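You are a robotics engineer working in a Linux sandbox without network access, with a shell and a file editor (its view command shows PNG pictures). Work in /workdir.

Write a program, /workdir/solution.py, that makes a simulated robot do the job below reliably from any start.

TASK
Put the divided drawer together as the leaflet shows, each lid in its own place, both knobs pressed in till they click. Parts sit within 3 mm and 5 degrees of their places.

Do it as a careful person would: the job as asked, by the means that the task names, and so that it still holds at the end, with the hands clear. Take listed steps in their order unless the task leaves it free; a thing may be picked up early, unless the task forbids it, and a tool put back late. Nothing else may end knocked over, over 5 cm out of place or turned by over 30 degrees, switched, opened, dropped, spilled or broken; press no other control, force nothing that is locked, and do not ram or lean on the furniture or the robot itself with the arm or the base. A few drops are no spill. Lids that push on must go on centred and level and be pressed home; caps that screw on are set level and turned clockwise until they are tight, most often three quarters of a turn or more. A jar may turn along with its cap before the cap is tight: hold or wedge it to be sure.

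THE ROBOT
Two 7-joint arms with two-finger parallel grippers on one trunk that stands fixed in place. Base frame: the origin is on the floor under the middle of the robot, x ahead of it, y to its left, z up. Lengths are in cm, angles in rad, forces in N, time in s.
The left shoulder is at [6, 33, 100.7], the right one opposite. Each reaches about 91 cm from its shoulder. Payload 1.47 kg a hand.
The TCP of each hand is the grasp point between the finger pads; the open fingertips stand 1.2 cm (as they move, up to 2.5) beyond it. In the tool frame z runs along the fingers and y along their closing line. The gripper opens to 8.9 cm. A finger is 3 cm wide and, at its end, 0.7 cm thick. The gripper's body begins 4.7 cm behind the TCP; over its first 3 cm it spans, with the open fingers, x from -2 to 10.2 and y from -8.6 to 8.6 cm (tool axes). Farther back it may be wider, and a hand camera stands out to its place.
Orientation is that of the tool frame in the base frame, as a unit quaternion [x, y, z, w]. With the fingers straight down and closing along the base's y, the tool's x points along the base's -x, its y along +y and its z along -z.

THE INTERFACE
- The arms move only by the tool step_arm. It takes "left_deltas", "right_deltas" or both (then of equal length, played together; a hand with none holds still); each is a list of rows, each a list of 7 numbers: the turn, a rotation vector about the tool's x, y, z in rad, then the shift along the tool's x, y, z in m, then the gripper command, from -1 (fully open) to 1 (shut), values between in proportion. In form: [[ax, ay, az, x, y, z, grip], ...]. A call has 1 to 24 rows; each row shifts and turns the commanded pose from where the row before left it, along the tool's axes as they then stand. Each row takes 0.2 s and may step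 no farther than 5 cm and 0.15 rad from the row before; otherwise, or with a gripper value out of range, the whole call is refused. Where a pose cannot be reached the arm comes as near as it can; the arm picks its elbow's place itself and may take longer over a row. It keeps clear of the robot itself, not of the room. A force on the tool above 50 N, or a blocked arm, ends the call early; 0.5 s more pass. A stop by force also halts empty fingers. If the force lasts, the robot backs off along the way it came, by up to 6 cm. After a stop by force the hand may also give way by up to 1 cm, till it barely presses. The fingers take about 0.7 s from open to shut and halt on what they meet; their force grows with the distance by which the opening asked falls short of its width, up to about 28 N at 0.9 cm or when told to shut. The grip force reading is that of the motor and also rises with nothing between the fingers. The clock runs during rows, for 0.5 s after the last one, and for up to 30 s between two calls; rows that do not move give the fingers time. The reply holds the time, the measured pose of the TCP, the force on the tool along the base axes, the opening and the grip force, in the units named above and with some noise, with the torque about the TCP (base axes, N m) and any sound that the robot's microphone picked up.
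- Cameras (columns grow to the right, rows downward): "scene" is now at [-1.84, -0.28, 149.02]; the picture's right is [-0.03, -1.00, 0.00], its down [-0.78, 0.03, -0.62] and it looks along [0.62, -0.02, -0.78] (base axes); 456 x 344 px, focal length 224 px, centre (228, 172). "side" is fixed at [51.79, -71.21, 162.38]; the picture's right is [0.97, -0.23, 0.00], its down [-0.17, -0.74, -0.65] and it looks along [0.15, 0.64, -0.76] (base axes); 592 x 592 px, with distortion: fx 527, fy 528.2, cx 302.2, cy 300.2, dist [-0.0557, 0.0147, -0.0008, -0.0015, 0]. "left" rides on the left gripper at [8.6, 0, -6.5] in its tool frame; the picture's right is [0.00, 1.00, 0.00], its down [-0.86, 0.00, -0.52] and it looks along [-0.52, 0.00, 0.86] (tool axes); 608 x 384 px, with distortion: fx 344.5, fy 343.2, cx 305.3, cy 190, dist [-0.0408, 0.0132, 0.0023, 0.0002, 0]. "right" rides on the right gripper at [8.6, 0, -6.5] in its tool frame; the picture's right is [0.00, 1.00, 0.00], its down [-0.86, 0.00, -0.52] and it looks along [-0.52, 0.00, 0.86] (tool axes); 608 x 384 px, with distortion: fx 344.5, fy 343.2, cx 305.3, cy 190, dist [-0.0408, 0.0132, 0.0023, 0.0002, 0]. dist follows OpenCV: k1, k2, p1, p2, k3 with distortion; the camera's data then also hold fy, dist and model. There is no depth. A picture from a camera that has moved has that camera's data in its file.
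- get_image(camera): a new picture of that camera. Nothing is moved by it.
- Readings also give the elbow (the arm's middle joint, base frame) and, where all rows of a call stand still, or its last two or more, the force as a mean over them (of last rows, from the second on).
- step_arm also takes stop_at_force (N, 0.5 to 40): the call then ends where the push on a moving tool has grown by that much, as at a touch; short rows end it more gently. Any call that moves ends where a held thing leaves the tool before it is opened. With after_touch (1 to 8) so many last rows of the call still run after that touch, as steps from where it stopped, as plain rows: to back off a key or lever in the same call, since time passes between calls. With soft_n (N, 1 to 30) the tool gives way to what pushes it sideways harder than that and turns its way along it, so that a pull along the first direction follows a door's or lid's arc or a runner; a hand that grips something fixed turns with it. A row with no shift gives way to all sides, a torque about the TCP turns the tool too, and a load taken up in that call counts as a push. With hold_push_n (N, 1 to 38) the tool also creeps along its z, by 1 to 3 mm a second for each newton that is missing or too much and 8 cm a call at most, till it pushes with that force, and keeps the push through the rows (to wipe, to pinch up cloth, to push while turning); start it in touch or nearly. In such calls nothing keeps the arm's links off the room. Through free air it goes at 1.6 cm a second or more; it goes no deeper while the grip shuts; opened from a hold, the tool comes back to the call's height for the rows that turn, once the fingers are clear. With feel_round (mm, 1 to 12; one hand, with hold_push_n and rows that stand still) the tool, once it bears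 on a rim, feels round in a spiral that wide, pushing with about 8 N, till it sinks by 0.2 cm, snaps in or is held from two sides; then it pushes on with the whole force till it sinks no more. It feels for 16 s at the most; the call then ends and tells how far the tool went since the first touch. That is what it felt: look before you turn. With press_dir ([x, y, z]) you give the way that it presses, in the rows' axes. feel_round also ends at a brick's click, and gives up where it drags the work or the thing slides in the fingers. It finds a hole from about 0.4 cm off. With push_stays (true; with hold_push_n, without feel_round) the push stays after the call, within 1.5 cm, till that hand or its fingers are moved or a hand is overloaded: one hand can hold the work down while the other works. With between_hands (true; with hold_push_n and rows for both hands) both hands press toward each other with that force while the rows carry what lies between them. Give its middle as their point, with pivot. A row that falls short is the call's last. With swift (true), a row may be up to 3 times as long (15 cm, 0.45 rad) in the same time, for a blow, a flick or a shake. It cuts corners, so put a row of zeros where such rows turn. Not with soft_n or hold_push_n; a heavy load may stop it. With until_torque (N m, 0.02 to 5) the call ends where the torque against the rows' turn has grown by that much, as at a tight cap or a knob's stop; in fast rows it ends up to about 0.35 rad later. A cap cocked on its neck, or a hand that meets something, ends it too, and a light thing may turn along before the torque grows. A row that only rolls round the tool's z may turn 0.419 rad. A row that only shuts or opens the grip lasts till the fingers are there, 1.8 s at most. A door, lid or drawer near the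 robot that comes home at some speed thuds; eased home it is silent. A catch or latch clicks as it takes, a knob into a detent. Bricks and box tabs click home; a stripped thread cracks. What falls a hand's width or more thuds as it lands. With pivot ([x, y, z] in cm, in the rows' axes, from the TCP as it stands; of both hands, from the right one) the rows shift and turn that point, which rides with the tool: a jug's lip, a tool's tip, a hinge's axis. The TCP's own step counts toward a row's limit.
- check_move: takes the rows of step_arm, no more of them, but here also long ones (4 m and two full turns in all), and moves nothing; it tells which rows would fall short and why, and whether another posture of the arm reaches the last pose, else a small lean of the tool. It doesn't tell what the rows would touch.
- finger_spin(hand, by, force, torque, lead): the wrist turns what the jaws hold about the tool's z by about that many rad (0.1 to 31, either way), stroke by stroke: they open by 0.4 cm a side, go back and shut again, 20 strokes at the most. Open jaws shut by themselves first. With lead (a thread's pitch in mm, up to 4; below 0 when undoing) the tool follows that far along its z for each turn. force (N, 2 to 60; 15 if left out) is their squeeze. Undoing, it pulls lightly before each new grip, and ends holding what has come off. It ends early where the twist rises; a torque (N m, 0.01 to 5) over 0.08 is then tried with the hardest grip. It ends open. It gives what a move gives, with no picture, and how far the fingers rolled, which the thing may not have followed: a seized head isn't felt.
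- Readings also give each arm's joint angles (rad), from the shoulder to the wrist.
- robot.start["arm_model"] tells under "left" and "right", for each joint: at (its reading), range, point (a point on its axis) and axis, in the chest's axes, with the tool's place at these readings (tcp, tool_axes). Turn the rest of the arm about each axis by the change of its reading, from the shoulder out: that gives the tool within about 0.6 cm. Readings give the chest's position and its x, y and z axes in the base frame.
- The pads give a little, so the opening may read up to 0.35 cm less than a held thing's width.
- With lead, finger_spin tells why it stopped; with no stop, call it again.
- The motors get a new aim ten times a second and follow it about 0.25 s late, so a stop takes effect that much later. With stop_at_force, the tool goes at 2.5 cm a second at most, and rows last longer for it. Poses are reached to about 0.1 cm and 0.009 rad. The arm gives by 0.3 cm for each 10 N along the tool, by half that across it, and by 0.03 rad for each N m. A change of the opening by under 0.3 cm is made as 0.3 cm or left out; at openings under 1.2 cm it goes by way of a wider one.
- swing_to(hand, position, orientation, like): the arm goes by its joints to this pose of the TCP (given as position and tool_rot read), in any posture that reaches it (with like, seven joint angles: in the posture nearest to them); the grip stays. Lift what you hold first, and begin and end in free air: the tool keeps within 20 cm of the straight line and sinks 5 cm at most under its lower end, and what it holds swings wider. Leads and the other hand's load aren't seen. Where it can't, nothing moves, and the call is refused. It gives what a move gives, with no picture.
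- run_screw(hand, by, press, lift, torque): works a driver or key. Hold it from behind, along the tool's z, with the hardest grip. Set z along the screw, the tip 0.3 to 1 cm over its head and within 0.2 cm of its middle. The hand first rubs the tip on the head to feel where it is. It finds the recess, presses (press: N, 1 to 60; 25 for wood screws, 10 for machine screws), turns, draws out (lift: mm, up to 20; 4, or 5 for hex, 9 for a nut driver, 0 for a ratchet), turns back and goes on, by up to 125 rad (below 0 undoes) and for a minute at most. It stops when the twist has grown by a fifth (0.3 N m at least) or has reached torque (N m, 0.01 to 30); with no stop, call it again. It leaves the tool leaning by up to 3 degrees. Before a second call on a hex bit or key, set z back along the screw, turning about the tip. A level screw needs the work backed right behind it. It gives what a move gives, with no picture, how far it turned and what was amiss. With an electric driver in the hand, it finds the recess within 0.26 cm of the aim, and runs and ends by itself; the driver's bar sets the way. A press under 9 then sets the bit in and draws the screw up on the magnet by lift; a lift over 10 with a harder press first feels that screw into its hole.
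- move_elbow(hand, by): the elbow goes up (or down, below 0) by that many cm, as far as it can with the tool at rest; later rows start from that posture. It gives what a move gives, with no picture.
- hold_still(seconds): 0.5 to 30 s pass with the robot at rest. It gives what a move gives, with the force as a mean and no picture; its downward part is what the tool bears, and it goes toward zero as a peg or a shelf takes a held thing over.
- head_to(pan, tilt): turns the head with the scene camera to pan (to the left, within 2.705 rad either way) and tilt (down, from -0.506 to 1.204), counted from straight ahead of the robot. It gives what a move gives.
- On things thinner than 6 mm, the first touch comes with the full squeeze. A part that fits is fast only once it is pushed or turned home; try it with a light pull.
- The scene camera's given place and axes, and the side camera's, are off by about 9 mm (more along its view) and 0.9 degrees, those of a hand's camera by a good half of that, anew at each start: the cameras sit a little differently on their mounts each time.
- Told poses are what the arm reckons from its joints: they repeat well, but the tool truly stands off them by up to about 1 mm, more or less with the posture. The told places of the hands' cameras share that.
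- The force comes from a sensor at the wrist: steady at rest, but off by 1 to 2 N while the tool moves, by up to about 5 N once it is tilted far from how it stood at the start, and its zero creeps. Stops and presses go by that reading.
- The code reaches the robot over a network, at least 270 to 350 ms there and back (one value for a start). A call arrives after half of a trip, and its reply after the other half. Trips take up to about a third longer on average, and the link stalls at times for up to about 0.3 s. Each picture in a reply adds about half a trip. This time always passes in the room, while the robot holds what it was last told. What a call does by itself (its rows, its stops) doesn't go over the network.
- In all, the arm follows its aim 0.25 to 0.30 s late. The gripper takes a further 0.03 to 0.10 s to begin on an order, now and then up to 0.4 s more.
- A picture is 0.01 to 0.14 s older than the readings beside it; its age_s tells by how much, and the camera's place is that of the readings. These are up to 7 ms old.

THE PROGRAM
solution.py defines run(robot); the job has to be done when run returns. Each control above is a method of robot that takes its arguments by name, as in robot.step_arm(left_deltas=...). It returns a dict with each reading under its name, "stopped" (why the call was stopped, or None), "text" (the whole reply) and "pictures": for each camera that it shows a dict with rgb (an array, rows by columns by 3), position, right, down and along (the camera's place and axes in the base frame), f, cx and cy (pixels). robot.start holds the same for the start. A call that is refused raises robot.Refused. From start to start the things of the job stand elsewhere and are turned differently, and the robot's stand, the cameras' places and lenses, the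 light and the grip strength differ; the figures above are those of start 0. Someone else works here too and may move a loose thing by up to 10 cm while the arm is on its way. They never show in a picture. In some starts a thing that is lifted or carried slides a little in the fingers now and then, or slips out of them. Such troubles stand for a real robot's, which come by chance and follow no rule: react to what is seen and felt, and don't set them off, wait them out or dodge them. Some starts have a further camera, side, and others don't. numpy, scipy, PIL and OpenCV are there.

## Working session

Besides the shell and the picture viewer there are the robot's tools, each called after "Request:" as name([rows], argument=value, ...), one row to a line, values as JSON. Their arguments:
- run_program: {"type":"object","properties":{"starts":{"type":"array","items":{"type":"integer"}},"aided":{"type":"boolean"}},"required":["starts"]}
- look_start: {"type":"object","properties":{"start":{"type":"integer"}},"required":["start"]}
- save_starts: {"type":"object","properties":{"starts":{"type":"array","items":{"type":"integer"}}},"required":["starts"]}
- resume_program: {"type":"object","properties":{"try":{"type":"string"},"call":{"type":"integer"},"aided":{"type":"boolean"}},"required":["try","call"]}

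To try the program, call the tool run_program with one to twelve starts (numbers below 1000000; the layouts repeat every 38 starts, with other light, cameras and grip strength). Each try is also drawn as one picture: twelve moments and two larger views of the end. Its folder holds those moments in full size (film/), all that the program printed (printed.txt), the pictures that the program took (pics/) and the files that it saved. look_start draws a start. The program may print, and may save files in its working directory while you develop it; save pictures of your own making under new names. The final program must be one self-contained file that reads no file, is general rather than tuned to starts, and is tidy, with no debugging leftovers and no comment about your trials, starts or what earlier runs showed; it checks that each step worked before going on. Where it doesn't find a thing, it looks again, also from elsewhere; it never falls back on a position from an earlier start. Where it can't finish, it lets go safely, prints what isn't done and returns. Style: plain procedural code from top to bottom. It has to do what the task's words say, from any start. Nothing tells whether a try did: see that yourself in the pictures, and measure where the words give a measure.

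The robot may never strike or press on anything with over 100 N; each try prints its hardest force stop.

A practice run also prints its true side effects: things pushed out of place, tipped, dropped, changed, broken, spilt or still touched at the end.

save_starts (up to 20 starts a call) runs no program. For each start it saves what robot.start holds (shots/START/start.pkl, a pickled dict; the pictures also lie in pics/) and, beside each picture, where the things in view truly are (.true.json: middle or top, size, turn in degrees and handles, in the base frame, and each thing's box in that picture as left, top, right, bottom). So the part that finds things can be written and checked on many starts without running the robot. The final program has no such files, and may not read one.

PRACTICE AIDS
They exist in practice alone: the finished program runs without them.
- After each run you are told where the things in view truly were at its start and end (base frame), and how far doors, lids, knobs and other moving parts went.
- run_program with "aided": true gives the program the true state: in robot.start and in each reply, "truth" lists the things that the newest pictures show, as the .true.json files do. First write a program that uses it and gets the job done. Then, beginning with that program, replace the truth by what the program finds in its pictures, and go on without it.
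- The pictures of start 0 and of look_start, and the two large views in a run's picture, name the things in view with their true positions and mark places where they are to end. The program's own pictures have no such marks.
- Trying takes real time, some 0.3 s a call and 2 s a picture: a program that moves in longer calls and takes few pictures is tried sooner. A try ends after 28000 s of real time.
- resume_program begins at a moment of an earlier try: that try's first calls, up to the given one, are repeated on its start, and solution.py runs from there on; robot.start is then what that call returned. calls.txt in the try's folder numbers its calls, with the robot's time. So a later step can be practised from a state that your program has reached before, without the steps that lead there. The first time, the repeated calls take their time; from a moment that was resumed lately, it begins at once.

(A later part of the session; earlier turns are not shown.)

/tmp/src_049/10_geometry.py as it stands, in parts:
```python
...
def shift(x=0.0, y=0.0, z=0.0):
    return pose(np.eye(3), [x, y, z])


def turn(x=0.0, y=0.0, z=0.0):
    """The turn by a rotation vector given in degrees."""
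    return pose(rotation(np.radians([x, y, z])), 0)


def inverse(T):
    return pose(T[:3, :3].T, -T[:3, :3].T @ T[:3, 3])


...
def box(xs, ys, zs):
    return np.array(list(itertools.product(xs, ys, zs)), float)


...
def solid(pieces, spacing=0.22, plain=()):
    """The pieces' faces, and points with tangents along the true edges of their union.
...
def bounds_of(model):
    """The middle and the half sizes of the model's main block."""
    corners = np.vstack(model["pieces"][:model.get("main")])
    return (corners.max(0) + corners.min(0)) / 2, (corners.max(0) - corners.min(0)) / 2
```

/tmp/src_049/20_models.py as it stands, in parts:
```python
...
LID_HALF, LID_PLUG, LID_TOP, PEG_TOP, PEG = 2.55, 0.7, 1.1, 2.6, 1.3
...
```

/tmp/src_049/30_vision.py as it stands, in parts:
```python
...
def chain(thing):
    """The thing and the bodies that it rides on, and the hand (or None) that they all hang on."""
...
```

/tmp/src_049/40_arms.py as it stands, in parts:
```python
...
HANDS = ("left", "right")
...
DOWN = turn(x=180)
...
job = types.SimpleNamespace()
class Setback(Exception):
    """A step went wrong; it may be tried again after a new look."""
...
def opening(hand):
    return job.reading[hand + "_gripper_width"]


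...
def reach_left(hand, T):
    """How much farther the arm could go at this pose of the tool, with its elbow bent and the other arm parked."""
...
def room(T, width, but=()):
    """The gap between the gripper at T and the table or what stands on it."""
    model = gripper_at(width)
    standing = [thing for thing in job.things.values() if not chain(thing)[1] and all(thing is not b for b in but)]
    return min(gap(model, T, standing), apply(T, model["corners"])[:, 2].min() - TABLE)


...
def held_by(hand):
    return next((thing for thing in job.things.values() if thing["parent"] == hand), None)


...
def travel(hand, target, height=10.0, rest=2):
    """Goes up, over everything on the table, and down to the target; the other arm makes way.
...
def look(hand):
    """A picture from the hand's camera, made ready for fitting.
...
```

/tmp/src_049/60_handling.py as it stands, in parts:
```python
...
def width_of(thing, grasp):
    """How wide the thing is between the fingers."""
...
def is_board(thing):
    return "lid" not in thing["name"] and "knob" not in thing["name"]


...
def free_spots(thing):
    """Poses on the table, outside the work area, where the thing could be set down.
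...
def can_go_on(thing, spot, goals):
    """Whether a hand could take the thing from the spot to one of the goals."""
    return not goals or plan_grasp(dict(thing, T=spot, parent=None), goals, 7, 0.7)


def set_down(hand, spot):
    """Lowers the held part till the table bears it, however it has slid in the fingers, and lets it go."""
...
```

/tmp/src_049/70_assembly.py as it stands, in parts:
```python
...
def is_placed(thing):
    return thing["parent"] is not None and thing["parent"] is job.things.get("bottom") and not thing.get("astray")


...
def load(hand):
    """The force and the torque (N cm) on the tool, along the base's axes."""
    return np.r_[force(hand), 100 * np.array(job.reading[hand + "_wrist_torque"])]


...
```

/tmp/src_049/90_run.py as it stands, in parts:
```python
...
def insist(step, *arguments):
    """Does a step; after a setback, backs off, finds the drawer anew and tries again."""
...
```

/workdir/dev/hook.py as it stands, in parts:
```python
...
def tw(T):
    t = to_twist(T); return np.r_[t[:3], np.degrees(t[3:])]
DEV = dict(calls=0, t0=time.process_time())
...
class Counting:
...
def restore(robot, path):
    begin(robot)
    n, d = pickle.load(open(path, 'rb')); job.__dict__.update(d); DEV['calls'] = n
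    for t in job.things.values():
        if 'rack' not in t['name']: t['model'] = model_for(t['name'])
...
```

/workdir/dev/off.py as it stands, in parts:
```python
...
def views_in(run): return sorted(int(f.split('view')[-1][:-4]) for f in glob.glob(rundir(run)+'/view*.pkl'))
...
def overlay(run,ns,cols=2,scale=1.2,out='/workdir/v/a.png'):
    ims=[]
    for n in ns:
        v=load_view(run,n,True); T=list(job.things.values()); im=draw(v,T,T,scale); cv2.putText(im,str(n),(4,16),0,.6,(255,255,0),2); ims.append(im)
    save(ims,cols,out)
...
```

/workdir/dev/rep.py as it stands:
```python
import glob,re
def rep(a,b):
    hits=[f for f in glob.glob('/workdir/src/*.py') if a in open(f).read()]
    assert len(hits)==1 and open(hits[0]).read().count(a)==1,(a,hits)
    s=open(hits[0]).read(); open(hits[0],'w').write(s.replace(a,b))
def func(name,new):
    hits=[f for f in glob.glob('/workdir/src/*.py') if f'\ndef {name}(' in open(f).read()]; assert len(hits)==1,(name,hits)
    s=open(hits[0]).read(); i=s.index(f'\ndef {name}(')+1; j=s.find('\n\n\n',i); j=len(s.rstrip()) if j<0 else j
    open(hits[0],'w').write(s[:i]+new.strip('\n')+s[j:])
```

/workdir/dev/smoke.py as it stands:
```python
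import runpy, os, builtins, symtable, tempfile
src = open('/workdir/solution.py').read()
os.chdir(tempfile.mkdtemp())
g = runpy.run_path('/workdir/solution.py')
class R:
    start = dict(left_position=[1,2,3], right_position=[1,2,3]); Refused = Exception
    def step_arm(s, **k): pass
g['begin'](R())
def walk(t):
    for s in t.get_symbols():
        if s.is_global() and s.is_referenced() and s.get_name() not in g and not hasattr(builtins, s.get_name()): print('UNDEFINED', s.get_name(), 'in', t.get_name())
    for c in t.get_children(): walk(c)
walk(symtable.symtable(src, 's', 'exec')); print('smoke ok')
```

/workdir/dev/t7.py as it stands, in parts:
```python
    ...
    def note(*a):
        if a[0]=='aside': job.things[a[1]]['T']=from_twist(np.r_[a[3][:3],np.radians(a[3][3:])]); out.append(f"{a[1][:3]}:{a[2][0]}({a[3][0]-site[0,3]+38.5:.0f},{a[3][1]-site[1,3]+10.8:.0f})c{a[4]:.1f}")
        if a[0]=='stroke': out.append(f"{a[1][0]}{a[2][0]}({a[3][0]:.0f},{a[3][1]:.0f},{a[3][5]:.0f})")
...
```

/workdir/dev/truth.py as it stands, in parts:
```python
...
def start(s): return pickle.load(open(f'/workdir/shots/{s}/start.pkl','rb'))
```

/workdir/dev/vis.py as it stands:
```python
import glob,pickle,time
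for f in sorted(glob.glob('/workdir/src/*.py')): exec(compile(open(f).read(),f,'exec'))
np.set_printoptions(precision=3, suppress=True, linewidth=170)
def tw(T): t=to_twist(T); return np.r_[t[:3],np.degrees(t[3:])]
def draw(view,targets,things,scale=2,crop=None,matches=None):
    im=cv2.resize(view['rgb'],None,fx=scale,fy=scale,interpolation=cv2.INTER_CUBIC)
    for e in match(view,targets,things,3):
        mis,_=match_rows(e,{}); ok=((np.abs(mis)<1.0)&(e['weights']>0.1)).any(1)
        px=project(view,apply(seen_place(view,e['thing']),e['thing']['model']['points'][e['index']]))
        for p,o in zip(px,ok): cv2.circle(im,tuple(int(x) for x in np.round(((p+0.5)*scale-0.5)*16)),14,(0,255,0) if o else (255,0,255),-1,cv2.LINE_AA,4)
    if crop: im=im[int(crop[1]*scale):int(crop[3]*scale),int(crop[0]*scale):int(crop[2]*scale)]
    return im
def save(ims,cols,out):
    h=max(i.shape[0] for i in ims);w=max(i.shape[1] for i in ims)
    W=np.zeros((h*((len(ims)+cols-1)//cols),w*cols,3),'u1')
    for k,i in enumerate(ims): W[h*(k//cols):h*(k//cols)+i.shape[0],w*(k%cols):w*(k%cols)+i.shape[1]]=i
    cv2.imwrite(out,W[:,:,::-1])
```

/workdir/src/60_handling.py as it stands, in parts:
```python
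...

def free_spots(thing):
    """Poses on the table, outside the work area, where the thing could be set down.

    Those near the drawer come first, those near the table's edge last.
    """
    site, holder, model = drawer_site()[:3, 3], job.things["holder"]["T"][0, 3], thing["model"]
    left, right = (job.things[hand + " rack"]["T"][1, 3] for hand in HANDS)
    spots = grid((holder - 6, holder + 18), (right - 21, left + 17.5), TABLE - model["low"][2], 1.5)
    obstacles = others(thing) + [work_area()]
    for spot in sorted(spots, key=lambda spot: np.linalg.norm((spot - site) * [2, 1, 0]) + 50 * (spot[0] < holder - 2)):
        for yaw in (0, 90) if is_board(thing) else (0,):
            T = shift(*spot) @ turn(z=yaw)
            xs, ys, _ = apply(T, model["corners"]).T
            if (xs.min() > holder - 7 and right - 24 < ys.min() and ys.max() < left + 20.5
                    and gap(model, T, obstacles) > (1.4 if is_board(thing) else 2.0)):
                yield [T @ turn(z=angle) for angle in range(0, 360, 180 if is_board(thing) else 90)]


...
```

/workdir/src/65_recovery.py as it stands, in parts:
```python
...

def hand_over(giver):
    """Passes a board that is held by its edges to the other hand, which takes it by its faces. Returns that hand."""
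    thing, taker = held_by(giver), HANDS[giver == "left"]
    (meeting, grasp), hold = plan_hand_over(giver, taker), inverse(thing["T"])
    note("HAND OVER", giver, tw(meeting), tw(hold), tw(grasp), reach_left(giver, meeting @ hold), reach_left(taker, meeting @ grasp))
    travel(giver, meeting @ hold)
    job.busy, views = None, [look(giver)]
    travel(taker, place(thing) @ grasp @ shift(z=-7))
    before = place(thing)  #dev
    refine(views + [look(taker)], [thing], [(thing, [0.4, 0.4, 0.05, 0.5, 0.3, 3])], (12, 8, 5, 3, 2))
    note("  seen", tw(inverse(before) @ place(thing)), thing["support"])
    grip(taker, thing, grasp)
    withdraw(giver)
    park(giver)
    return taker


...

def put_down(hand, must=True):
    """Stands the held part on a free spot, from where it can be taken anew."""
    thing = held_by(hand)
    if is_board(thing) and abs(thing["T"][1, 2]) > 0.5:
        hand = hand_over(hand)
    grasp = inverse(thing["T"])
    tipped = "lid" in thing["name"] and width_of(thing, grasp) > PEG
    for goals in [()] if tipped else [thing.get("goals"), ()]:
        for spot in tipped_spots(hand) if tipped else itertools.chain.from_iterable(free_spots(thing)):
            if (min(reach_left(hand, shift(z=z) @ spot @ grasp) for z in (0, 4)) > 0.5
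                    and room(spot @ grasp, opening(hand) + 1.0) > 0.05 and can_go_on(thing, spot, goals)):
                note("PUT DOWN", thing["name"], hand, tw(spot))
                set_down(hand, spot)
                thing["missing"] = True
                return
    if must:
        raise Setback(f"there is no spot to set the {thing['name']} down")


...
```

```bash
cd /workdir; cat dev/off.py; cat > dev/t29.py <<'EOF'
exec(open('/workdir/dev/off.py').read())
print([n for n in views_in('049_start481') if 425<=n<=470])
overlay('049_start481',[n for n in views_in('049_start481') if 430<=n<=448])
EOF
python3 dev/t29.py
```

```text
import sys,glob,json,pickle,time
from PIL import Image
exec(open('/workdir/dev/vis.py').read())
exec(open('/workdir/dev/hook.py').read().replace("pickle.dump(dict(hand","(dict(hand"))
DEV['out']=sys.stdout
class R_: start={}; Refused=Exception
begin(R_())
def rundir(run): return glob.glob(f'/workdir/runs/{run}*')[0]
def views_in(run): return sorted(int(f.split('view')[-1][:-4]) for f in glob.glob(rundir(run)+'/view*.pkl'))
def set_hands(hands,op=None):
    r=dict(job.reading)
    for h,T in hands.items():
        r[h+'_position']=T[:3,3]; r[h+'_tool_rot']=Rotation.from_matrix(T[:3,:3]).as_quat(); r[h+'_gripper_width']=8.88
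    if op: r[op[0]+'_gripper_width']=op[1]
    job.reading=r
def load_view(run,n,state=False):
    d=pickle.load(open(rundir(run)+f'/view{n:03d}.pkl','rb')); h=d['hand']
    f=[g[:-5] for g in sorted(glob.glob(rundir(run)+f'/pics/*_{h}.json')) if np.abs(np.array(json.load(open(g))['position'])-d['told'][:3,3]).max()<1e-3]
    f=f[min(len(f)-1,sum(1 for m in views_in(run) if m<n and len(f)>1 and np.abs(pickle.load(open(rundir(run)+f'/view{m:03d}.pkl','rb'))['told'][:3,3]-d['told'][:3,3]).max()<1e-3))]
    pic=json.load(open(f+'.json')); pic['rgb']=np.array(Image.open(f+'.png').convert('RGB'))
    set_hands(d['hands'],(h,d['opening']))
    if state:
        job.things={}; job.mounts[h]['T']=d['mount']
        for name,(T,p) in d['things'].items():
            m=None
            if 'rack' in name:
                half,slots=RACKS[name.split()[0]]; m=rack_model([(y,thickness(model_for(k))) for k,y,_ in slots],half)
            add(name,T,p,m)
        for t in job.things.values():
            if t['parent'] and t['parent'] not in HANDS: t['parent']=job.things[t['parent']]
    v=make_view(pic,job.mounts[h],d['hands'],h,[body('fingers',gripper_at(d['opening'])['fingers'],np.eye(4),h)])
    v['hands']=d['hands']
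    if state and 'error' in d: v['error']['T']=d['error']
    return v
def overlay(run,ns,cols=2,scale=1.2,out='/workdir/v/a.png'):
    ims=[]
    for n in ns:
        v=load_view(run,n,True); T=list(job.things.values()); im=draw(v,T,T,scale); cv2.putText(im,str(n),(4,16),0,.6,(255,255,0),2); ims.append(im)
    save(ims,cols,out)
def load_ck(run,ck):
    n,d=pickle.load(open(rundir(run)+f'/ck_{ck}.pkl','rb')); job.__dict__.update(d)
    for t in job.things.values():
        if 'rack' not in t['name']: t['model']=model_for(t['name'])
    job.reading=dict(job.reading,time_s=500.0); set_hands({h:parking(h) for h in HANDS}); job.busy=None
def raw_view(run,n,op=8.88):
    f=glob.glob(rundir(run)+f'/pics/{n:03d}_*.json')[0][:-5]; h=f.split('_')[-1]
    pic=json.load(open(f+'.json')); pic['rgb']=np.array(Image.open(f+'.png').convert('RGB'))
    hands={k:parking(k) for k in HANDS}
    v=make_view(pic,job.mounts[h],hands,h,[body('fingers',gripper_at(op)['fingers'],np.eye(4),h)])
    hands[h]=v['told']@inverse(CAMERA_MOUNT)
    return v
[425, 428, 431, 437, 441, 443, 458, 463, 465]
```

View /workdir/v/a.png

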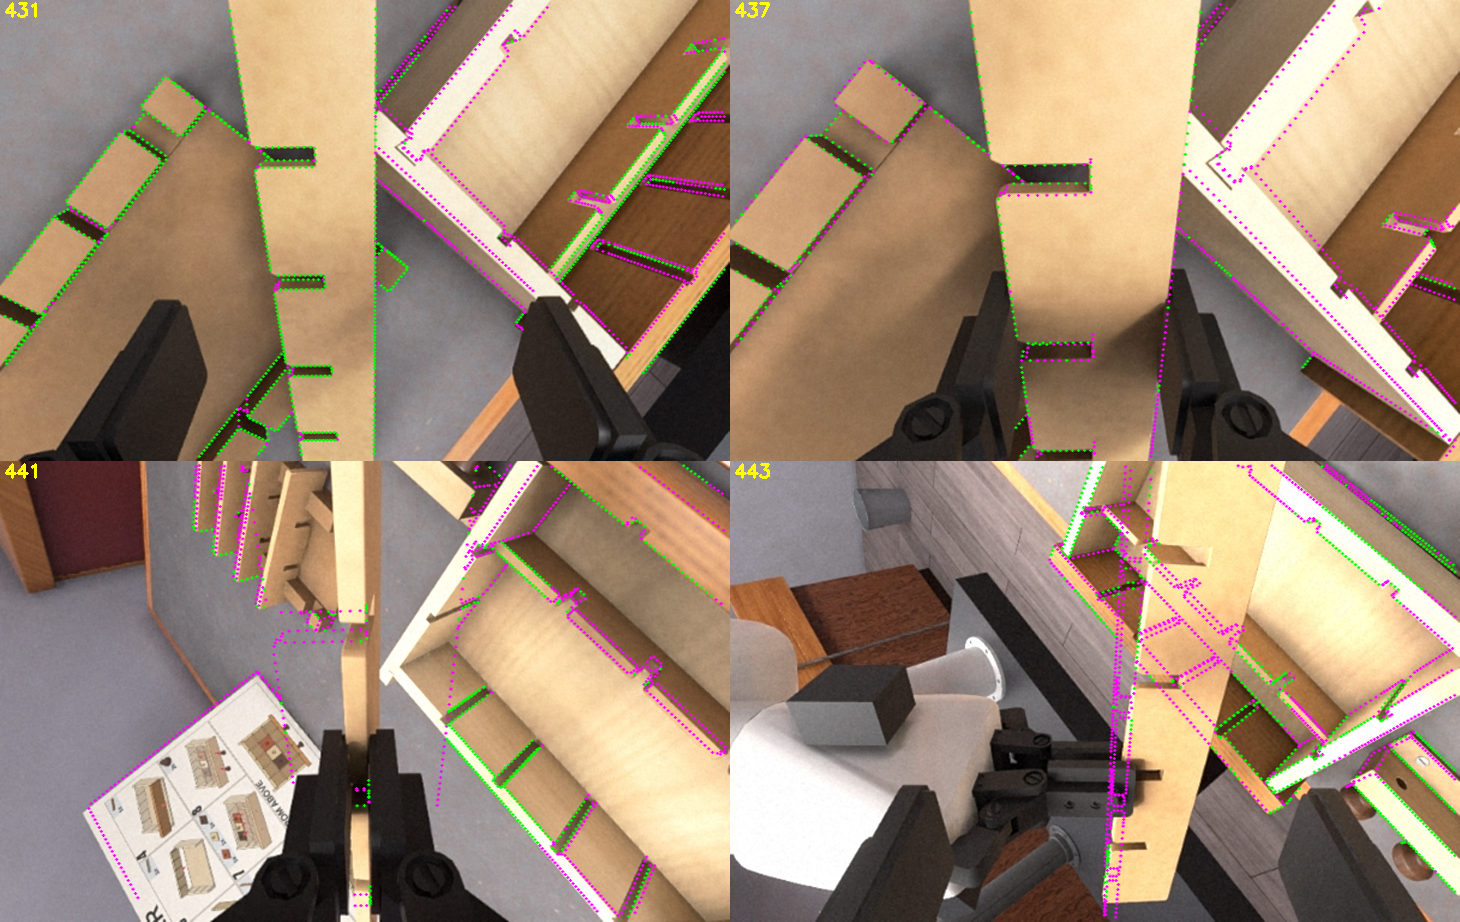

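```bash
cd /workdir; cat src/40_arms.py; sed -n 470,484p runs/049_start481/calls.txt | cut -c1-260; grep -c "HAND OVER" runs/04[5-9]*/log.txt | awk -F: '{s+=$2} END {print s}'
```

```text
# ---------------------------------------------------------------- the arms

HANDS = ("left", "right")
SHOULDERS = dict(left=np.array([6, 33, 100.7]), right=np.array([6, -33, 100.7]))
PARKING = np.array([32, 43, 106])
POSTURE = [0.5, 0.1, -0.3, 1.7, 0, 1, 0]
STRAIGHT_ELBOW = 0.4
DOWN = turn(x=180)
OPEN = 8.86
CAMERA_LEAN = 31.15
TABLE = 74.0

job = types.SimpleNamespace()


class Setback(Exception):
    """A step went wrong; it may be tried again after a new look."""


def tool(hand):
    return pose(Rotation.from_quat(job.reading[hand + "_tool_rot"]).as_matrix(), job.reading[hand + "_position"])


def tools():
    return {hand: tool(hand) for hand in HANDS}


def opening(hand):
    return job.reading[hand + "_gripper_width"]


def force(hand):
    return np.array(job.reading.get(hand + "_mean force", job.reading[hand + "_ft_force"]))


def place(thing):
    return place_of(thing, tools())


def pointing(yaw=0.0, tilt=0.0):
    """The fingers point down, the camera stands toward `yaw`, and the tips swing toward it by `tilt`."""
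    return turn(z=yaw) @ turn(y=-tilt) @ DOWN


def bearing(hand, point):
    offset = np.asarray(point) - SHOULDERS[hand]
    return np.degrees(np.arctan2(offset[1], offset[0]))


def facing(T):
    """The yaw of a tool pose, as `pointing` counts it."""
    return heading(T @ turn(z=90)) + 90


def roll(hand, T):
    """About how far the last joint stands from the middle of its range, in degrees."""
    return wrap(facing(T) - bearing(hand, apply(T, [0, 0, -24.7])))


def reach_left(hand, T):
    """How much farther the arm could go at this pose of the tool, with its elbow bent and the other arm parked."""
    wrist = inverse(T)[:3] @ np.r_[SHOULDERS[hand], 1] - [0, 0, -24.7]
    span = np.hypot(np.hypot(wrist[0], wrist[1]) - 7.6, wrist[2])
    apart = np.hypot(T[0, 3] - PARKING[0], T[1, 3] + np.sign(SHOULDERS[hand][1]) * PARKING[1])
    ahead = apply(T, [0, 0, -24.7])[0] - SHOULDERS[hand][0]
    return min(64.3 - span, span - 14, (150 - abs(roll(hand, T))) / 3, apart - 19, 2 * (ahead - 4))


def gripper_at(width):
    key = round(2 * width) / 2
    if key not in job.grippers:
        job.grippers[key] = gripper_model(key)
    return job.grippers[key]


def gap(model, T, things):
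    """About the least distance between a model at T and the things; below 0 they overlap."""
    least = 5.0
    for thing in things:
        other, relative = thing["model"], inverse(T) @ place(thing)
        for a, b, M in ((model, other, relative), (other, model, inverse(relative))):
            points = apply(M, np.r_[b["corners"], b["points"][::2]])
            points = points[((points > a["low"] - least) & (points < a["high"] + least)).all(1)]
            if len(points):
                least = min(least, -depth_inside(a["faces"], points).max())
    return least


def room(T, width, but=()):
    """The gap between the gripper at T and the table or what stands on it."""
    model = gripper_at(width)
    standing = [thing for thing in job.things.values() if not chain(thing)[1] and all(thing is not b for b in but)]
    return min(gap(model, T, standing), apply(T, model["corners"])[:, 2].min() - TABLE)


def line(start, end, pace):
    count = int(np.ceil(max(distance(start, end) / pace, angle_between(start, end) / min(7.0, 6 * pace), 1e-6)))
    return [between(start, end, (k + 1) / count) for k in range(count)]


def play(hand, poses, rest=0, **options):
    """Leads the tool from where it is through the poses. Tells why it was stopped, if it was."""
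    poses = [tool(hand)] + list(poses)
    twists = [to_twist(inverse(a) @ b) for a, b in zip(poses, poses[1:])] + [np.zeros(6)] * rest
    rows = [[*map(float, twist[3:]), *map(float, twist[:3] / 100), job.grips[hand]] for twist in twists]
    for first in range(0, len(rows), 24):
        job.reading = job.robot.step_arm(**{hand + "_deltas": rows[first:first + 24]}, **options)
        if job.reading["stopped"]:
            if held_by(hand) and "left the tool" in job.reading["stopped"]:
                held_by(hand)["ready"] = False
            return job.reading["stopped"]
    return None


def move(hand, *targets, pace=3.5, rest=0, **options):
    """Straight lines through the targets, `pace` cm a row."""
    starts = (tool(hand),) + targets
    return play(hand, [T for a, b in zip(starts, targets) for T in line(a, b, pace)], rest, **options)


def go(hand, *targets, **options):
    """A move through free air, which must arrive."""
    for _ in range(3):
        stopped = move(hand, *targets, **options)
        if stopped and (held_by(hand) or "left the tool" not in stopped):
            raise Setback(f"the {hand} arm was stopped: {stopped}")
        targets = targets if stopped else targets[-1:]
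        if distance(tool(hand), targets[-1]) < 0.5 and angle_between(tool(hand), targets[-1]) < 1.5:
            return
    raise Setback(f"the {hand} arm does not get there")


def set_opening(hand, width):
    job.grips[hand] = float(np.clip(1 - 2 * width / OPEN, -1, 1))
    play(hand, [], rest=1)


def held_by(hand):
    return next((thing for thing in job.things.values() if thing["parent"] == hand), None)


def free_hands():
    return [hand for hand in HANDS if not held_by(hand)]


def lowest(hand, T):
    """The height of the lowest point of the gripper and what it holds, with the tool at T."""
    corners, thing = gripper_at(opening(hand))["corners"], held_by(hand)
    if thing:
        corners = np.r_[corners, apply(thing["T"], thing["model"]["corners"])]
    return apply(T, corners)[:, 2].min()


def slack(hand, T):
    """How far a held board could still slide down in the fingers, with the tool at T."""
    thing = held_by(hand)
    if not thing or not is_board(thing):
        return 0.0
    top = apply(T @ thing["T"], thing["model"]["corners"])[:, 2].max()
    return np.clip(top - apply(T, gripper_at(opening(hand))["corners"])[:, 2].min(), 0, 3.3)


def lifted(hand, T, height):
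    """T raised until all hangs at least `height` over the table, and drawn in if the arm needs that.

    A board is kept so high that it clears the drawer however far it slides.
    """
    if held_by(hand):
        height = max(height, WALL_TOP + 0.5 + slack(hand, T))
    T = shift(z=max(0, TABLE + height - lowest(hand, T))) @ T
    inward = (SHOULDERS[hand] - T[:3, 3]) * [1, 1, 0]
    for _ in range(12):
        if reach_left(hand, T) > 0.5 or np.linalg.norm(inward) < 45:
            break
        T = shift(*(inward / np.linalg.norm(inward))) @ T
    return T


def clear_of_leaflet(hand, poses):
    if "leaflet" not in job.things:
        return True
    leaflet, thing = [job.things["leaflet"]], held_by(hand)
    return all(gap(gripper_at(opening(hand)), T, leaflet) > 1
               and (not thing or gap(thing["model"], T @ thing["T"], leaflet) > 1)
               for a, b in zip(poses, poses[1:]) for T in line(a, b, 3.0))


def travel(hand, target, height=10.0, rest=2):
    """Goes up, over everything on the table, and down to the target; the other arm makes way.

    A held part is kept away from the table's near edge.
    """
    other = HANDS[hand == "left"]
    if job.busy == other:
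        park(other)
    job.busy = hand
    start, end = lifted(hand, tool(hand), height), lifted(hand, target, height)
    middle = between(start, end, 0.5)
    halfway = (roll(hand, start) + roll(hand, end)) / 2
    if abs(halfway - roll(hand, middle)) > 60:
        middle = pose(pointing(bearing(hand, middle[:3, 3]) + halfway)[:3, :3], middle[:3, 3])
    if held_by(hand) and distance(start, end) > 12:
        middle[0, 3] = max(start[0, 3], end[0, 3])
    middle = lifted(hand, middle, height)
    for back in (0, 6, 12, 20):
        way = [start, shift(x=-back) @ middle, end]
        if clear_of_leaflet(hand, way):
            break
    way = [T for T in way if distance(T, tool(hand)) > 0.3 or angle_between(T, tool(hand)) > 2]
    if distance(end, target) < 1.5:
        return go(hand, *way, target, rest=rest)
    if way:
        go(hand, *way)
    go(hand, target, pace=1.2, rest=rest, stop_at_force=10)


def parking(hand):
    return shift(*(PARKING * [1, np.sign(SHOULDERS[hand][1]), 1])) @ pointing()


def park(hand):
    """Takes the arm out of the other one's way. A held part is kept over the table."""
    job.busy, bent = hand, job.reading[hand + "_joint angles"][3] > STRAIGHT_ELBOW
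    if held_by(hand) and bent:
        x, y, _ = job.things[hand + " rack"]["T"][:3, 3]
        travel(hand, lifted(hand, shift(x - 9, y + SHOULDERS[hand][1] / 4, TABLE) @ pointing(), 12), 12, rest=0)
    else:
        if bent:
            with contextlib.suppress(Setback):
                travel(hand, parking(hand), rest=0)
        unwind(hand)
    job.busy = None


def unwind(hand):
    """From any posture to the parking place, with the elbow up and the last joint in the middle of its range."""
    T = parking(hand)
    if tool(hand)[2, 3] < T[2, 3] - 1:
        move(hand, shift(z=T[2, 3] - tool(hand)[2, 3]) @ tool(hand))
    for _ in range(2):
        try:
            job.reading = job.robot.swing_to(hand=hand, position=T[:3, 3].tolist(), like=POSTURE,
                                             orientation=Rotation.from_matrix(T[:3, :3]).as_quat().tolist())
            return
        except job.robot.Refused:
            move(hand, pose(tool(hand)[:3, :3], T[:3, 3]))
    side = np.sign(job.reading[hand + "_joint angles"][6] * SHOULDERS[hand][1])
    go(hand, pose(pointing(90 * side)[:3, :3], T[:3, 3]), T)


# ---------------------------------------------------------------- looking

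def look(hand):
    """A picture from the hand's camera, made ready for fitting.

    The camera's pose is told more finely than the tool's, so the tool's is worked out from it.
    """
    picture = job.robot.get_image(camera=hand)["pictures"][hand]
    fingers = body("fingers", gripper_at(opening(hand))["fingers"], np.eye(4), hand)
    view = make_view(picture, job.mounts[hand], tools(), hand, [fingers])
    job.offsets[hand].append(to_twist(inverse(tool(hand) @ CAMERA_MOUNT) @ view["told"]))
    view["hands"][hand] = view["told"] @ inverse(CAMERA_MOUNT @ from_twist(np.mean(job.offsets[hand], 0)))
    return view


def viewpoint(hand, target, away, yaw=0.0, lean=0.0):
    """A tool pose whose camera looks down at the target from `away` cm, leaning toward the arm if need be.

    With `lean` above 0 the camera looks toward its own side, below 0 toward the fingers' side.
    """
    axis = apply(turn(z=bearing(hand, target)), [0, -1, 0])
    for extra in (0, 8, -8, 16, -16, 24, -24, 32, 40, 48):
        T = turn(*(extra * axis)) @ pointing(yaw, CAMERA_LEAN + lean)
        camera = T @ CAMERA_MOUNT
        T = shift(*(np.asarray(target) - away * camera[:3, 2] - camera[:3, 3])) @ T
        if reach_left(hand, T) > 1 and room(T, opening(hand)) > 2:
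            return T
    return None


def look_at(hand, target, away, yaw=0.0, lean=0.0):
    """A list of one view, or an empty list if the camera cannot get there."""
    T = viewpoint(hand, target, away, yaw, lean)
    if T is None:
        return []
    travel(hand, T)
    return [look(hand)]


def refine(views, targets, free, reaches=(6, 3, 2)):
    """Fits the free bodies; each view may be off by as much as the arm's readings are."""
    errors = [(view["error"], [0.02] * 3 + [0.04] * 3) for view in views[:-1]]
    fit(views, targets, list(job.things.values()), list(free) + errors, reaches)


470 1096.1 s step_arm
471 1100.1 s step_arm
472 1101.2 s swing_to
473 1103.0 s step_arm
474 1104.7 s step_arm
475 1110.2 s step_arm
476 1115.1 s step_arm
477 1115.5 s get_image
478 1120.5 s step_arm
479 1121.7 s swing_to
480 1127.5 s step_arm
481 1128.6 s step_arm
482 1129.0 s get_image
483 1133.5 s step_arm
484 1134.0 s get_image
73
```

```bash
cd /workdir; cat dev/r8.py; cat dev/r13.py; cat dev/hook.py; cat dev/build.sh
```

```text
# practice of drops: the fingers are opened in mid-carry
DROPS = {}
_begin8 = begin
def begin(robot):
    _begin8(robot)
    rnd = np.random.default_rng(int(abs(sum(robot.start['left_position'] + robot.start['right_position'])) * 100))
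    names = ['left side', 'right side', 'back', 'front', 'long divider 1', 'long divider 2'] + [f'short divider {k}' for k in (1, 2, 3, 4)] + list(LID_COLOURS)
    DROPS.update({n: int(rnd.integers(13, 27) if 'lid' in n else rnd.integers(9, 23)) for n in names if rnd.random() < (0.7 if 'lid' in n else DROP_SHARE)})
    note('DROPS', str(DROPS))
DROP_SHARE = 0.33
_play = play
def play(hand, poses, rest=0, **options):
    thing, poses = held_by(hand), list(poses)
    if thing and thing['name'] in DROPS and poses:
        k = DROPS[thing['name']]
        if k >= len(poses):
            DROPS[thing['name']] -= len(poses)
        else:
            del DROPS[thing['name']]
            ps = [tool(hand)] + poses[:k + 2]
            tws = [to_twist(inverse(a) @ b) for a, b in zip(ps, ps[1:])]
            wide = float(1 - 2 * (opening(hand) + 0.7) / OPEN)
            rows = [[*map(float, t[3:]), *map(float, t[:3] / 100), 1.0 if i < k else wide] for i, t in enumerate(tws)][-24:]
            job.reading = job.robot.step_arm(**{hand + "_deltas": (rows + [[0.0] * 6 + [wide]] * 2)[-24:]})
            note('DROPPED', thing['name'], tw(place(thing)))
            _play(hand, [], rest=3)
            return 'the held thing left the tool'
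    return _play(hand, poses, rest, **options)
CASES = {'040_start420': ('s9', 883, 'maple lid', 'right', 1890.6), '040_start428': ('s9', 646, 'maple lid', 'right', 1316.0)}
def run(robot):
    key = min(CASES, key=lambda k: abs(CASES[k][4] - robot.start['time_s']))
    folder, (ck, n, name, hand, _) = '/workdir/runs/' + key, CASES[key]
    restore(Counting(robot), f'{folder}/ck_{ck}.pkl')
    d = pickle.load(open(f'{folder}/view{n:03d}.pkl', 'rb')); DEV['calls'] = n
    for k, (T, p) in d['things'].items():
        job.things[k]['T'] = T; job.things[k]['parent'] = job.things[p] if p else None
    job.things[name]['missing'] = True; job.busy = hand
    once = [1]
    def step():
        if once: once.pop(); raise Setback('resumed')
        put_next()
    try:
        insist(step)
    except Setback as e:
        note('GAVE UP', e)
# ---- development hooks (not part of the final program)
import pickle, time, os
np.set_printoptions(precision=3, suppress=True, linewidth=200)
def tw(T):
    t = to_twist(T); return np.r_[t[:3], np.degrees(t[3:])]
DEV = dict(calls=0, t0=time.process_time())
def note(*a):
    print(f"[{DEV['calls']}]", *[round(float(x), 3) if isinstance(x, (float, np.floating)) else np.array(x) if isinstance(x, list) else x for x in a], file=DEV.get('out') or open('log.txt', 'a'))
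class Counting:
    def __init__(s, r): s._r = r; s.start = r.start; s.Refused = r.Refused
    def __getattr__(s, n):
        f = getattr(s._r, n)
        def g(**k):
            DEV['calls'] += 1
            r = f(**k)
            if r.get('stopped'): note('STOP', n, r['stopped'][:150])
            t = r.get('text', '')
            for h in HANDS:
                if (h + '_deltas' in k or k.get('hand') == h) and h + '_elbow' in r:
                    print(DEV['calls'], n, h, np.round(r[h + '_position']), np.round(r[h + '_joint angles'], 2), np.round(r[h + '_elbow']), file=open('joints.txt', 'a'))
            for l in t.split('\n'):
                if 'out of reach' in l or 'sound' in l.lower() or 'click' in l.lower() or 'thud' in l.lower() or 'heard' in l.lower(): note('SOUND', l[:200])
            return r
        return g
def things_state():
    return {n: (t['T'].copy(), t['parent']['name'] if isinstance(t['parent'], dict) else t['parent']) for n, t in job.things.items()}
_look = look
def dump_view(v):
    pickle.dump(dict(hand=v['hand'], told=v['told'], hands=v['hands'], mount=v['mount']['T'], error=v['error']['T'], opening=v['opening'], things=things_state()), open(f"view{v['n']:03d}.pkl", 'wb'))
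def look(hand):
    v = _look(hand); v['n'] = DEV['calls']; v['opening'] = opening(hand)
    dump_view(v)
    return v
_refine = refine
def refine(views, *a, **k):
    r = _refine(views, *a, **k)
    for v in views:
        if 'n' in v: dump_view(v)
    return r
def checkpoint(name):
    d = {k: v for k, v in job.__dict__.items() if k not in ('robot', 'reading', 'models', 'grippers')}
    pickle.dump((DEV['calls'], d), open(f'ck_{name}.pkl', 'wb')); note('CHECKPOINT', name, 'cpu', time.process_time() - DEV['t0'], 'robot time', job.reading['time_s'])
def restore(robot, path):
    begin(robot)
    n, d = pickle.load(open(path, 'rb')); job.__dict__.update(d); DEV['calls'] = n
    for t in job.things.values():
        if 'rack' not in t['name']: t['model'] = model_for(t['name'])
def show(*names):
    for n, t in job.things.items():
        if not names or n in names: note('   ', n, tw(place(t)), round(t.get('support', -1), 2))

_begin = begin
def begin(robot):
    _begin(robot if isinstance(robot, Counting) or not hasattr(robot, 'step_arm') else Counting(robot))
#!/bin/bash
# dev/build.sh tail.py  -> solution.py with dev hooks
cd /workdir; cat src/*.py dev/hook.py "$@" > solution.py; python3 -c "import ast;ast.parse(open('solution.py').read())"
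python3 dev/smoke.py
```

```bash
cd /workdir; cat > /tmp/e1.py <<'EOF'
exec(open('/workdir/dev/rep.py').read())
rep('''    travel(giver, meeting @ hold)
    job.busy, views = None, [look(giver)]
''','''    thing["passes"] = thing.get("passes", 0) + 1
    travel(giver, meeting @ hold)
    if has_rolled(giver):
        raise Setback(f"the {thing['name']} has rolled over in the fingers")
    job.busy, views = None, [look(giver)]
''')
rep('''def hand_over(giver):''','''def has_rolled(hand):
    """Whether a board that was taken by its edges is now held by its faces."""
    return opening(hand) < 2.5


def hand_over(giver):''')
func('put_down','''def flat_spots(hand):
    """Poses in which a board that was taken by its edges lies flat, or, if it has rolled, leans so as to fall flat."""
    thing = held_by(hand)
    middle, (length, thick, height) = bounds_of(thing["model"])
    lying = turn(x=-90 * np.sign(thing["T"][2, 1])) @ shift(*-middle)
    leaning = shift(0, 0.6 * height, height) @ turn(x=22) if has_rolled(hand) else shift(z=thick + 0.8)
    for spots in free_spots(thing, solid([box((-length, length), (-height, height), (0, 1))], spacing=1.0)):
        yield from (spot @ leaning @ lying for spot in spots)


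def put_down(hand, must=True):
    """Stands the held part on a free spot, from where it can be taken anew.

    A board that is held by its edges is passed to the other hand first, or laid flat if that keeps failing.
    """
    thing = held_by(hand)
    if is_board(thing) and abs(thing["T"][1, 2]) > 0.5 and thing.get("passes", 0) < 2 and not has_rolled(hand):
        hand = hand_over(hand)
    grasp = inverse(thing["T"])
    by_edges = abs(grasp[2, 1]) > 0.5 if is_board(thing) else "lid" in thing["name"] and width_of(thing, grasp) > PEG
    lying_spots = flat_spots if is_board(thing) else tipped_spots
    for goals in [()] if by_edges else [thing.get("goals"), ()]:
        for spot in lying_spots(hand) if by_edges else itertools.chain.from_iterable(free_spots(thing)):
            if (min(reach_left(hand, shift(z=z) @ spot @ grasp) for z in (0, 4)) > 0.5
                    and room(spot @ grasp, opening(hand) + 1.0) > 0.05 and can_go_on(thing, spot, goals)):
                note("PUT DOWN", thing["name"], hand, tw(spot))
                set_down(hand, spot)
                thing["missing"], thing["passes"] = True, 0
                return
    if must:
        raise Setback(f"there is no spot to set the {thing['name']} down")
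''')
rep('''def free_spots(thing):
    """Poses on the table, outside the work area, where the thing could be set down.
''','''def free_spots(thing, shape=None):
    """Poses on the table, outside the work area, where the thing could be set down, as it is or in another shape.
''')
rep('''job.things["holder"]["T"][0, 3], thing["model"]
    left, right''','''job.things["holder"]["T"][0, 3], shape or thing["model"]
    left, right''')
EOF
python3 /tmp/e1.py; grep -n "def solid" -A22 src/20_models.py; grep -n "def others" -A4 src/*.py; grep -n "def heading" -A3 src/*.py; cat dev/r14.py; grep -n "" runs/049_start481/calls.txt | sed -n 452,470p; ls runs/049_start481/pics | grep json | awk -F_ '$1>440 && $1<485' | tr '\n' ' '
```

```text
src/50_survey.py:34:def others(*things):
src/50_survey.py-35-    return [other for other in job.things.values() if all(other is not thing for thing in things)]
src/50_survey.py-36-
src/50_survey.py-37-
src/50_survey.py-38-def thickness(model):
src/10_geometry.py:65:def heading(T):
src/10_geometry.py-66-    return np.degrees(np.arctan2(T[1, 0], T[0, 0]))
src/10_geometry.py-67-
src/10_geometry.py-68-
# resume a try of the clean program with the state of a dev try on the same start
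CASES = [(409.6, '044_start455', 's1', 'back', (62.1, 37.0, 80.5), 0), (1045.2, '044_start456', 's6', 'short divider 2', (70, -4, 84), 0),
         (1381.3, '044_start462', 's10', 'walnut lid', (56, -28, 84), 0)]
def run(robot):
    _, folder, ck, name, xyz, _ = min(CASES, key=lambda c: abs(c[0] - robot.start['time_s']))
    restore(Counting(robot), f'/workdir/runs/{folder}/ck_{ck}.pkl')
    job.grips = {h: -1.0 for h in HANDS}; job.busy = None
    t = job.things[name]; t['T'], t['parent'], t['missing'] = pose(place(t)[:3, :3], xyz), None, True
    once = [1]
    def step():
        if once: once.pop(); raise Setback('resumed')
        put_next()
    try:
        insist(step)
    except Setback as e:
        note('GAVE UP', e)
452:452 1052.6 s step_arm
453:453 1053.8 s swing_to
454:454 1055.5 s step_arm
455:455 1057.4 s step_arm
456:456 1062.9 s step_arm
457:457 1067.6 s step_arm
458:458 1068.0 s get_image
459:459 1072.9 s step_arm
460:460 1074.0 s swing_to
461:461 1079.8 s step_arm
462:462 1080.9 s step_arm
463:463 1081.3 s get_image
464:464 1085.9 s step_arm
465:465 1086.3 s get_image
466:466 1088.3 s step_arm
467:467 1089.8 s step_arm
468:468 1092.6 s step_arm
469:469 1094.4 s step_arm
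470:470 1096.1 s step_arm
455_right.json 461_left.json 467_left.json 476_left.json 478_left.json 482_left.json 
```

```bash
cd /workdir; grep -B1 -h "HAND OVER" runs/049_start4*/log.txt | head -0; for f in runs/049_start4*/log.txt; do awk -v f=$f '/CHECKPOINT/{ck=$3} /STAND UP/{s=$0} /HAND OVER/{print f, ck, substr(s,1,50), $1}' $f; done | grep -v 481 | head -30; grep -n "def solid" -A22 src/*.py | cut -d- -f3- | head -30; grep CHECKPOINT runs/049_start481/log.txt; sed -n 441p runs/049_start481/calls.txt
```

```text
runs/049_start479/log.txt s0 [189] STAND UP right side right 7.0 [ -2.42   -1.4 [200]
runs/049_start479/log.txt s1 [301] STAND UP back left 6.0 [  11.9     -0.833    [312]
runs/049_start479/log.txt s5 [557] STAND UP short divider 1 right 4.0 [ 3.275   [568]
runs/049_start480/log.txt s4 [352] STAND UP long divider 2 left 4.0 [  1.469  - [363]
runs/049_start482/log.txt s4 [376] STAND UP long divider 2 left 4.0 [   1.469   [387]
runs/049_start482/log.txt s7 [618] STAND UP short divider 3 right 4.0 [ -1.638  [629]
runs/049_start483/log.txt s8 [731] STAND UP short divider 4 right 4.0 [ -1.638  [742]
runs/049_start483/log.txt s8 [753] STAND UP short divider 4 right 4.0 [ -1.638  [764]
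runs/049_start484/log.txt s1 [204] STAND UP back left 6.0 [  -2.975    0.833    [214]
runs/049_start484/log.txt s2 [323] STAND UP front left 7.0 [-3.094  0.247  3.5  [334]
runs/049_start484/log.txt s3 [443] STAND UP long divider 1 left 4.0 [-1.801  1. [454]
runs/049_start485/log.txt s2 [250] STAND UP front left 7.0 [  0.     -1.097   3 [261]
runs/049_start485/log.txt s6 [543] STAND UP short divider 2 right 4.0 [ 0.      [554]
runs/049_start485/log.txt s8 [736] STAND UP short divider 4 right 4.0 [ -1.638  [747]
runs/049_start486/log.txt s7 [629] STAND UP short divider 3 right 4.0 [ -3.275  [640]
runs/049_start487/log.txt s4 [378] STAND UP long divider 2 left 4.0 [-4.406  2. [389]
runs/049_start487/log.txt s6 [550] STAND UP short divider 2 right 4.0 [ -4.912  [562]
runs/049_start488/log.txt bottom [98] STAND UP left side left 7.0 [-2.42   1.447  3 [109]
runs/049_start489/log.txt bottom [176] STAND UP left side left 7.0 [-2.42   1.447   [187]
runs/049_start489/log.txt s1 [296] STAND UP back left 6.0 [  -2.975    0.833    [306]
runs/049_start489/log.txt s8 [813] STAND UP short divider 4 right 4.0 [ -1.638  [824]
runs/049_start490/log.txt s2 [239] STAND UP front left 7.0 [-3.094  1.097  3.5  [250]
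runs/049_start490/log.txt s5 [443] STAND UP short divider 1 left 4.0 [  4.58    [454]
src/10_geometry.py:109:def solid(pieces, spacing=0.22, plain=()):
    """The pieces' faces, and points with tangents along the true edges of their union.

    Pieces in `plain` hide things and stand in the way, but give no edges.
    """
    faces = np.array([faces_of(piece) for piece in list(pieces) + list(plain)])
    points, tangents, edges = [np.zeros((0, 3))], [np.zeros((0, 3))], [np.zeros(0, int)]
    ring = np.radians(np.arange(3, 360, 10))
    for corners, own in zip(pieces, faces):
        touching = np.abs(corners @ own[:, :3].T + own[:, 3]) < 1e-5
        for i, j in itertools.combinations(range(len(corners)), 2):
            length = np.linalg.norm(corners[j] - corners[i])
            if (touching[i] & touching[j]).sum() < 2 or length < 0.29:
                continue
            tangent = (corners[j] - corners[i]) / length
            count = max(2, int(round(length / spacing)))
            along = corners[i] + np.outer(np.linspace(0.13, length - 0.13, count), tangent)
            normal = own[touching[i] & touching[j]][0, :3]
            circle = 0.02 * (np.outer(np.cos(ring), normal) + np.outer(np.sin(ring), np.cross(tangent, normal)))
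            filled = (depth_inside(faces, (along[:, None] + circle).reshape(-1, 3)) > 0).reshape(count, -1).sum(1)
            along = along[(np.abs(filled - 18) > 2) & (filled < 34)]
            points.append(along)
            tangents.append(np.tile(tangent, (len(along), 1)))
[48] CHECKPOINT survey cpu 33.592 robot time 132.1
[87] CHECKPOINT bottom cpu 41.767 robot time 246.8
[112] CHECKPOINT s0 cpu 43.094 robot time 299.2
[137] CHECKPOINT s1 cpu 44.468 robot time 351.1
[240] CHECKPOINT s2 cpu 62.31 robot time 593.2
[292] CHECKPOINT s3 cpu 65.411 robot time 697.2
[402] CHECKPOINT s4 cpu 83.886 robot time 945.2
441 1030.4 s get_image
```

```bash
cd /workdir; for p in "485 261" "486 640" "488 109"; do set -- $p; sed -n "$(($2-1)),$2p" runs/049_start$1/calls.txt; ls runs/049_start$1/view$(printf %03d $(($2-1))).pkl; done
cat > dev/r15.py <<'EOF'
# resume with a board held by its edges
CASES = {'049_start481': ('s4', 441, 441, 'long divider 2', 'left', 0), '049_start485': ('s2', 260, 261, 'front', 'left', 2),
         '049_start486': ('s7', 639, 640, 'short divider 3', 'right', 2), '049_start488': ('bottom', 108, 109, 'left side', 'left', 2)}
def run(robot):
    def when(k): return float(open(f'/workdir/runs/{k}/calls.txt').readlines()[CASES[k][2] - 1].split()[1])
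    key = min(CASES, key=lambda k: abs(when(k) - robot.start['time_s']))
    folder, (ck, n, call, name, hand, passes) = '/workdir/runs/' + key, CASES[key]
    restore(Counting(robot), f'{folder}/ck_{ck}.pkl')
    d = pickle.load(open(f'{folder}/view{n:03d}.pkl', 'rb')); DEV['calls'] = call
    for k, (T, p) in d['things'].items():
        job.things[k]['T'] = T; job.things[k]['parent'] = p if p in HANDS else job.things[p] if p else None
    t = job.things[name]; t.update(passes=passes, ready=False, missing=False, fallen=False); job.busy = hand
    job.grips = {h: 1.0 if h == hand else -1.0 for h in HANDS}
    try:
        for _ in range(4):
            if not is_placed(t): insist(put_next)
        note('PLACED', is_placed(t))
    except Setback as e:
        note('GAVE UP', e)
EOF
dev/build.sh dev/r15.py
```

```text
260 594.1 s get_image
261 596.6 s step_arm
runs/049_start485/view260.pkl
639 1427.0 s get_image
640 1429.4 s step_arm
runs/049_start486/view639.pkl
108 274.7 s get_image
109 277.1 s step_arm
runs/049_start488/view108.pkl
UNDEFINED k in top
smoke ok
```

Request:
resume_program(try="049_start481", call=441)

```text
start 481: the program ran to its end; ended at 1258 s after 95 calls; force stops 0; side effects: none; picture: runs/050_start481/film.png
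truly, at the start (base frame, cm): drawer bottom middle [68.1, 4.1, 74.5], turned 72.0 degrees; left drawer side middle [62.7, 23.5, 78.1], turned -90.0 degrees; right drawer side middle [65.7, -21.5, 78.1], turned -90.0 degrees; drawer back middle [62.0, 37.0, 77.6], turned 0.0 degrees; oak drawer front middle [62.0, 42.0, 78.1], turned 0.0 degrees; long divider middle [62.0, 32.5, 76.6], turned 0.0 degrees; long divider middle [62.0, 28.0, 76.6], turned 0.0 degrees; short divider middle [65.0, -26.0, 76.6], turned 0.0 degrees; short divider middle [65.0, -30.5, 76.6], turned 0.0 degrees; short divider middle [65.0, -35.0, 76.6], turned 0.0 degrees; short divider middle [65.0, -39.5, 76.6], turned 0.0 degrees; walnut lid middle [48.7, -28.9, 75.3], turned -170.0 degrees; maple lid middle [51.5, -36.4, 75.3], turned 0.0 degrees; cherry lid middle [52.3, -51.2, 75.3], turned 141.0 degrees; walnut knob middle [48.1, -12.9, 76.9], turned -90.0 degrees; walnut knob middle [48.1, -18.1, 76.9], turned -90.0 degrees
truly, at the end (base frame, cm): drawer bottom middle [53.6, 5.0, 74.5], turned 89.0 degrees; left drawer side middle [53.9, 18.3, 77.5], turned -91.0 degrees; right drawer side middle [53.5, -8.2, 77.5], turned -91.0 degrees; drawer back middle [61.0, 4.9, 78.0], turned -91.0 degrees; oak drawer front middle [44.4, 5.1, 77.5], turned -91.0 degrees; long divider middle [55.6, 5.0, 77.0], turned 89.0 degrees; long divider middle [50.3, 5.0, 77.0], turned 89.0 degrees; short divider middle [65.0, -26.0, 76.6], turned 0.0 degrees; short divider middle [65.0, -30.5, 76.6], turned 0.0 degrees; short divider middle [65.0, -35.0, 76.6], turned 0.0 degrees; short divider middle [65.0, -39.5, 76.6], turned 0.0 degrees; walnut lid middle [48.7, -28.9, 75.3], turned -170.0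 degrees; maple lid middle [51.5, -36.4, 75.3], turned 0.0 degrees; cherry lid middle [52.3, -51.2, 75.3], turned 141.0 degrees; walnut knob middle [48.1, -12.9, 76.9], turned -90.0 degrees; walnut knob middle [48.1, -18.1, 76.9], turned -90.0 degrees
```

```bash
cd /workdir; cut -c1-170 runs/050_start481/log.txt | grep -v "fallen?" | head -40
```

```text
[441] PUT DOWN long divider 2 left [ 51.211  35.447  75.251 -52.82  -52.82   78.308]
[445] STOP step_arm stopped in row 13 (left hand): the force on the tool changed by as much as was asked; the commanded pose now lies on the row's line, as far along as t
[445]   down long divider 2 [-0.055 -1.73   0.677 -0.064  0.131 -0.091] [ 0.  -0.6 -0.5 -3.   3.  -4. ]
[455]   peg 0 [0. 0. 0.]
[455] FOUND long divider 2 [47.59  35.083 74.359 70.848 69.873 67.938] from [51.231 35.393 75.251 -0.     0.    89.844]
[455] STAND UP long divider 2 left 4.0 [-2.938  2.269  2.    90.     0.     0.   ]
[459] take long divider 2 left [-0.032 -0.152  0.009 -1.229  0.023 -0.239] 0.89 0.709 264
[464] gripped 3.99 26.3 [ 0.27 -0.12 -0.71]
[465]   first 0.691 [-0.058  0.044 -0.051 -0.003  0.052 -0.143]
[466] HAND OVER left [52.398  1.253 93.586 43.946 11.775 28.428] [-2.823  2.235  2.    90.     0.057  0.057] [  2.712   0.      3.967 180.      0.      0.   ] 20.546 8.51
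[470]   seen [-0.008  0.099 -0.05  -1.796  0.165  0.351] 0.728
[475] gripped 0.59 25.5 [ 2.84 -0.98 -0.13]
[480] PUT DOWN long divider 2 right [ 67.056 -12.553  74.      0.      0.      0.   ]
[483] STOP step_arm stopped in row 22 (right hand): the force on the tool changed by as much as was asked; the commanded pose now lies on the row's line, as far along as 
[483]   down long divider 2 [ 0.005  0.06  -0.033  0.115  0.049 -0.   ] [ 1.8 -0.1  0.2  0.  16.   2. ]
[492]   peg 0 [0. 0. 0.]
[492] FOUND long divider 2 [ 67.057 -12.516  74.11    0.166  -0.09    0.071] from [ 67.062 -12.492  74.     -0.      0.     -0.   ]
[492] PUT long divider 2 right 0.437 [  0.      0.      3.167 180.      0.      0.   ] [ 2.05  0.    1.    0.    0.   90.  ]
[498] take long divider 2 right [-0.014 -0.029  0.069 -0.227  0.014  0.092] 0.911 0.752 327
[503] gripped 0.59 25.2 [1.71 0.1  0.06]
[504]   first 0.702 [ 0.001  0.006  0.057 -0.001  0.118  0.03 ]
[507]   in hand 0.61 0.61 -0.02
[509]   in hand 0.7 0.7 -0.03
[509]   sight 0.894 [ 0.096 -0.145  0.027  0.003 -0.009 -0.585] held [-0.091  0.003 -0.011 -0.007  0.001 -0.02 ] 0.728
[511]   in hand 0.65 0.65 -0.02
[513]   in hand 0.71 0.71 -0.034
[513]   over [ 0.02   0.053  6.771 -0.247 -0.164 -0.007]
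[529]   step [ 0.057 -0.001 -0.048 -0.33   0.079 -0.007] [ -0.45  -0.31   2.18 -22.    -1.     1.  ]
[534]   inspect long divider 2 [ 0.03 -0.03  0.02] [ 0.03  0.05 -0.3 ] 0.86 221 0.878 [53.553  4.923 -0.624]
[536]   inspect long divider 2 [-0.   -0.01 -0.05] [-0.   -0.   -0.07] 0.874 427 0.855 [53.591  4.966 -0.619]
[536] PLACED True
```

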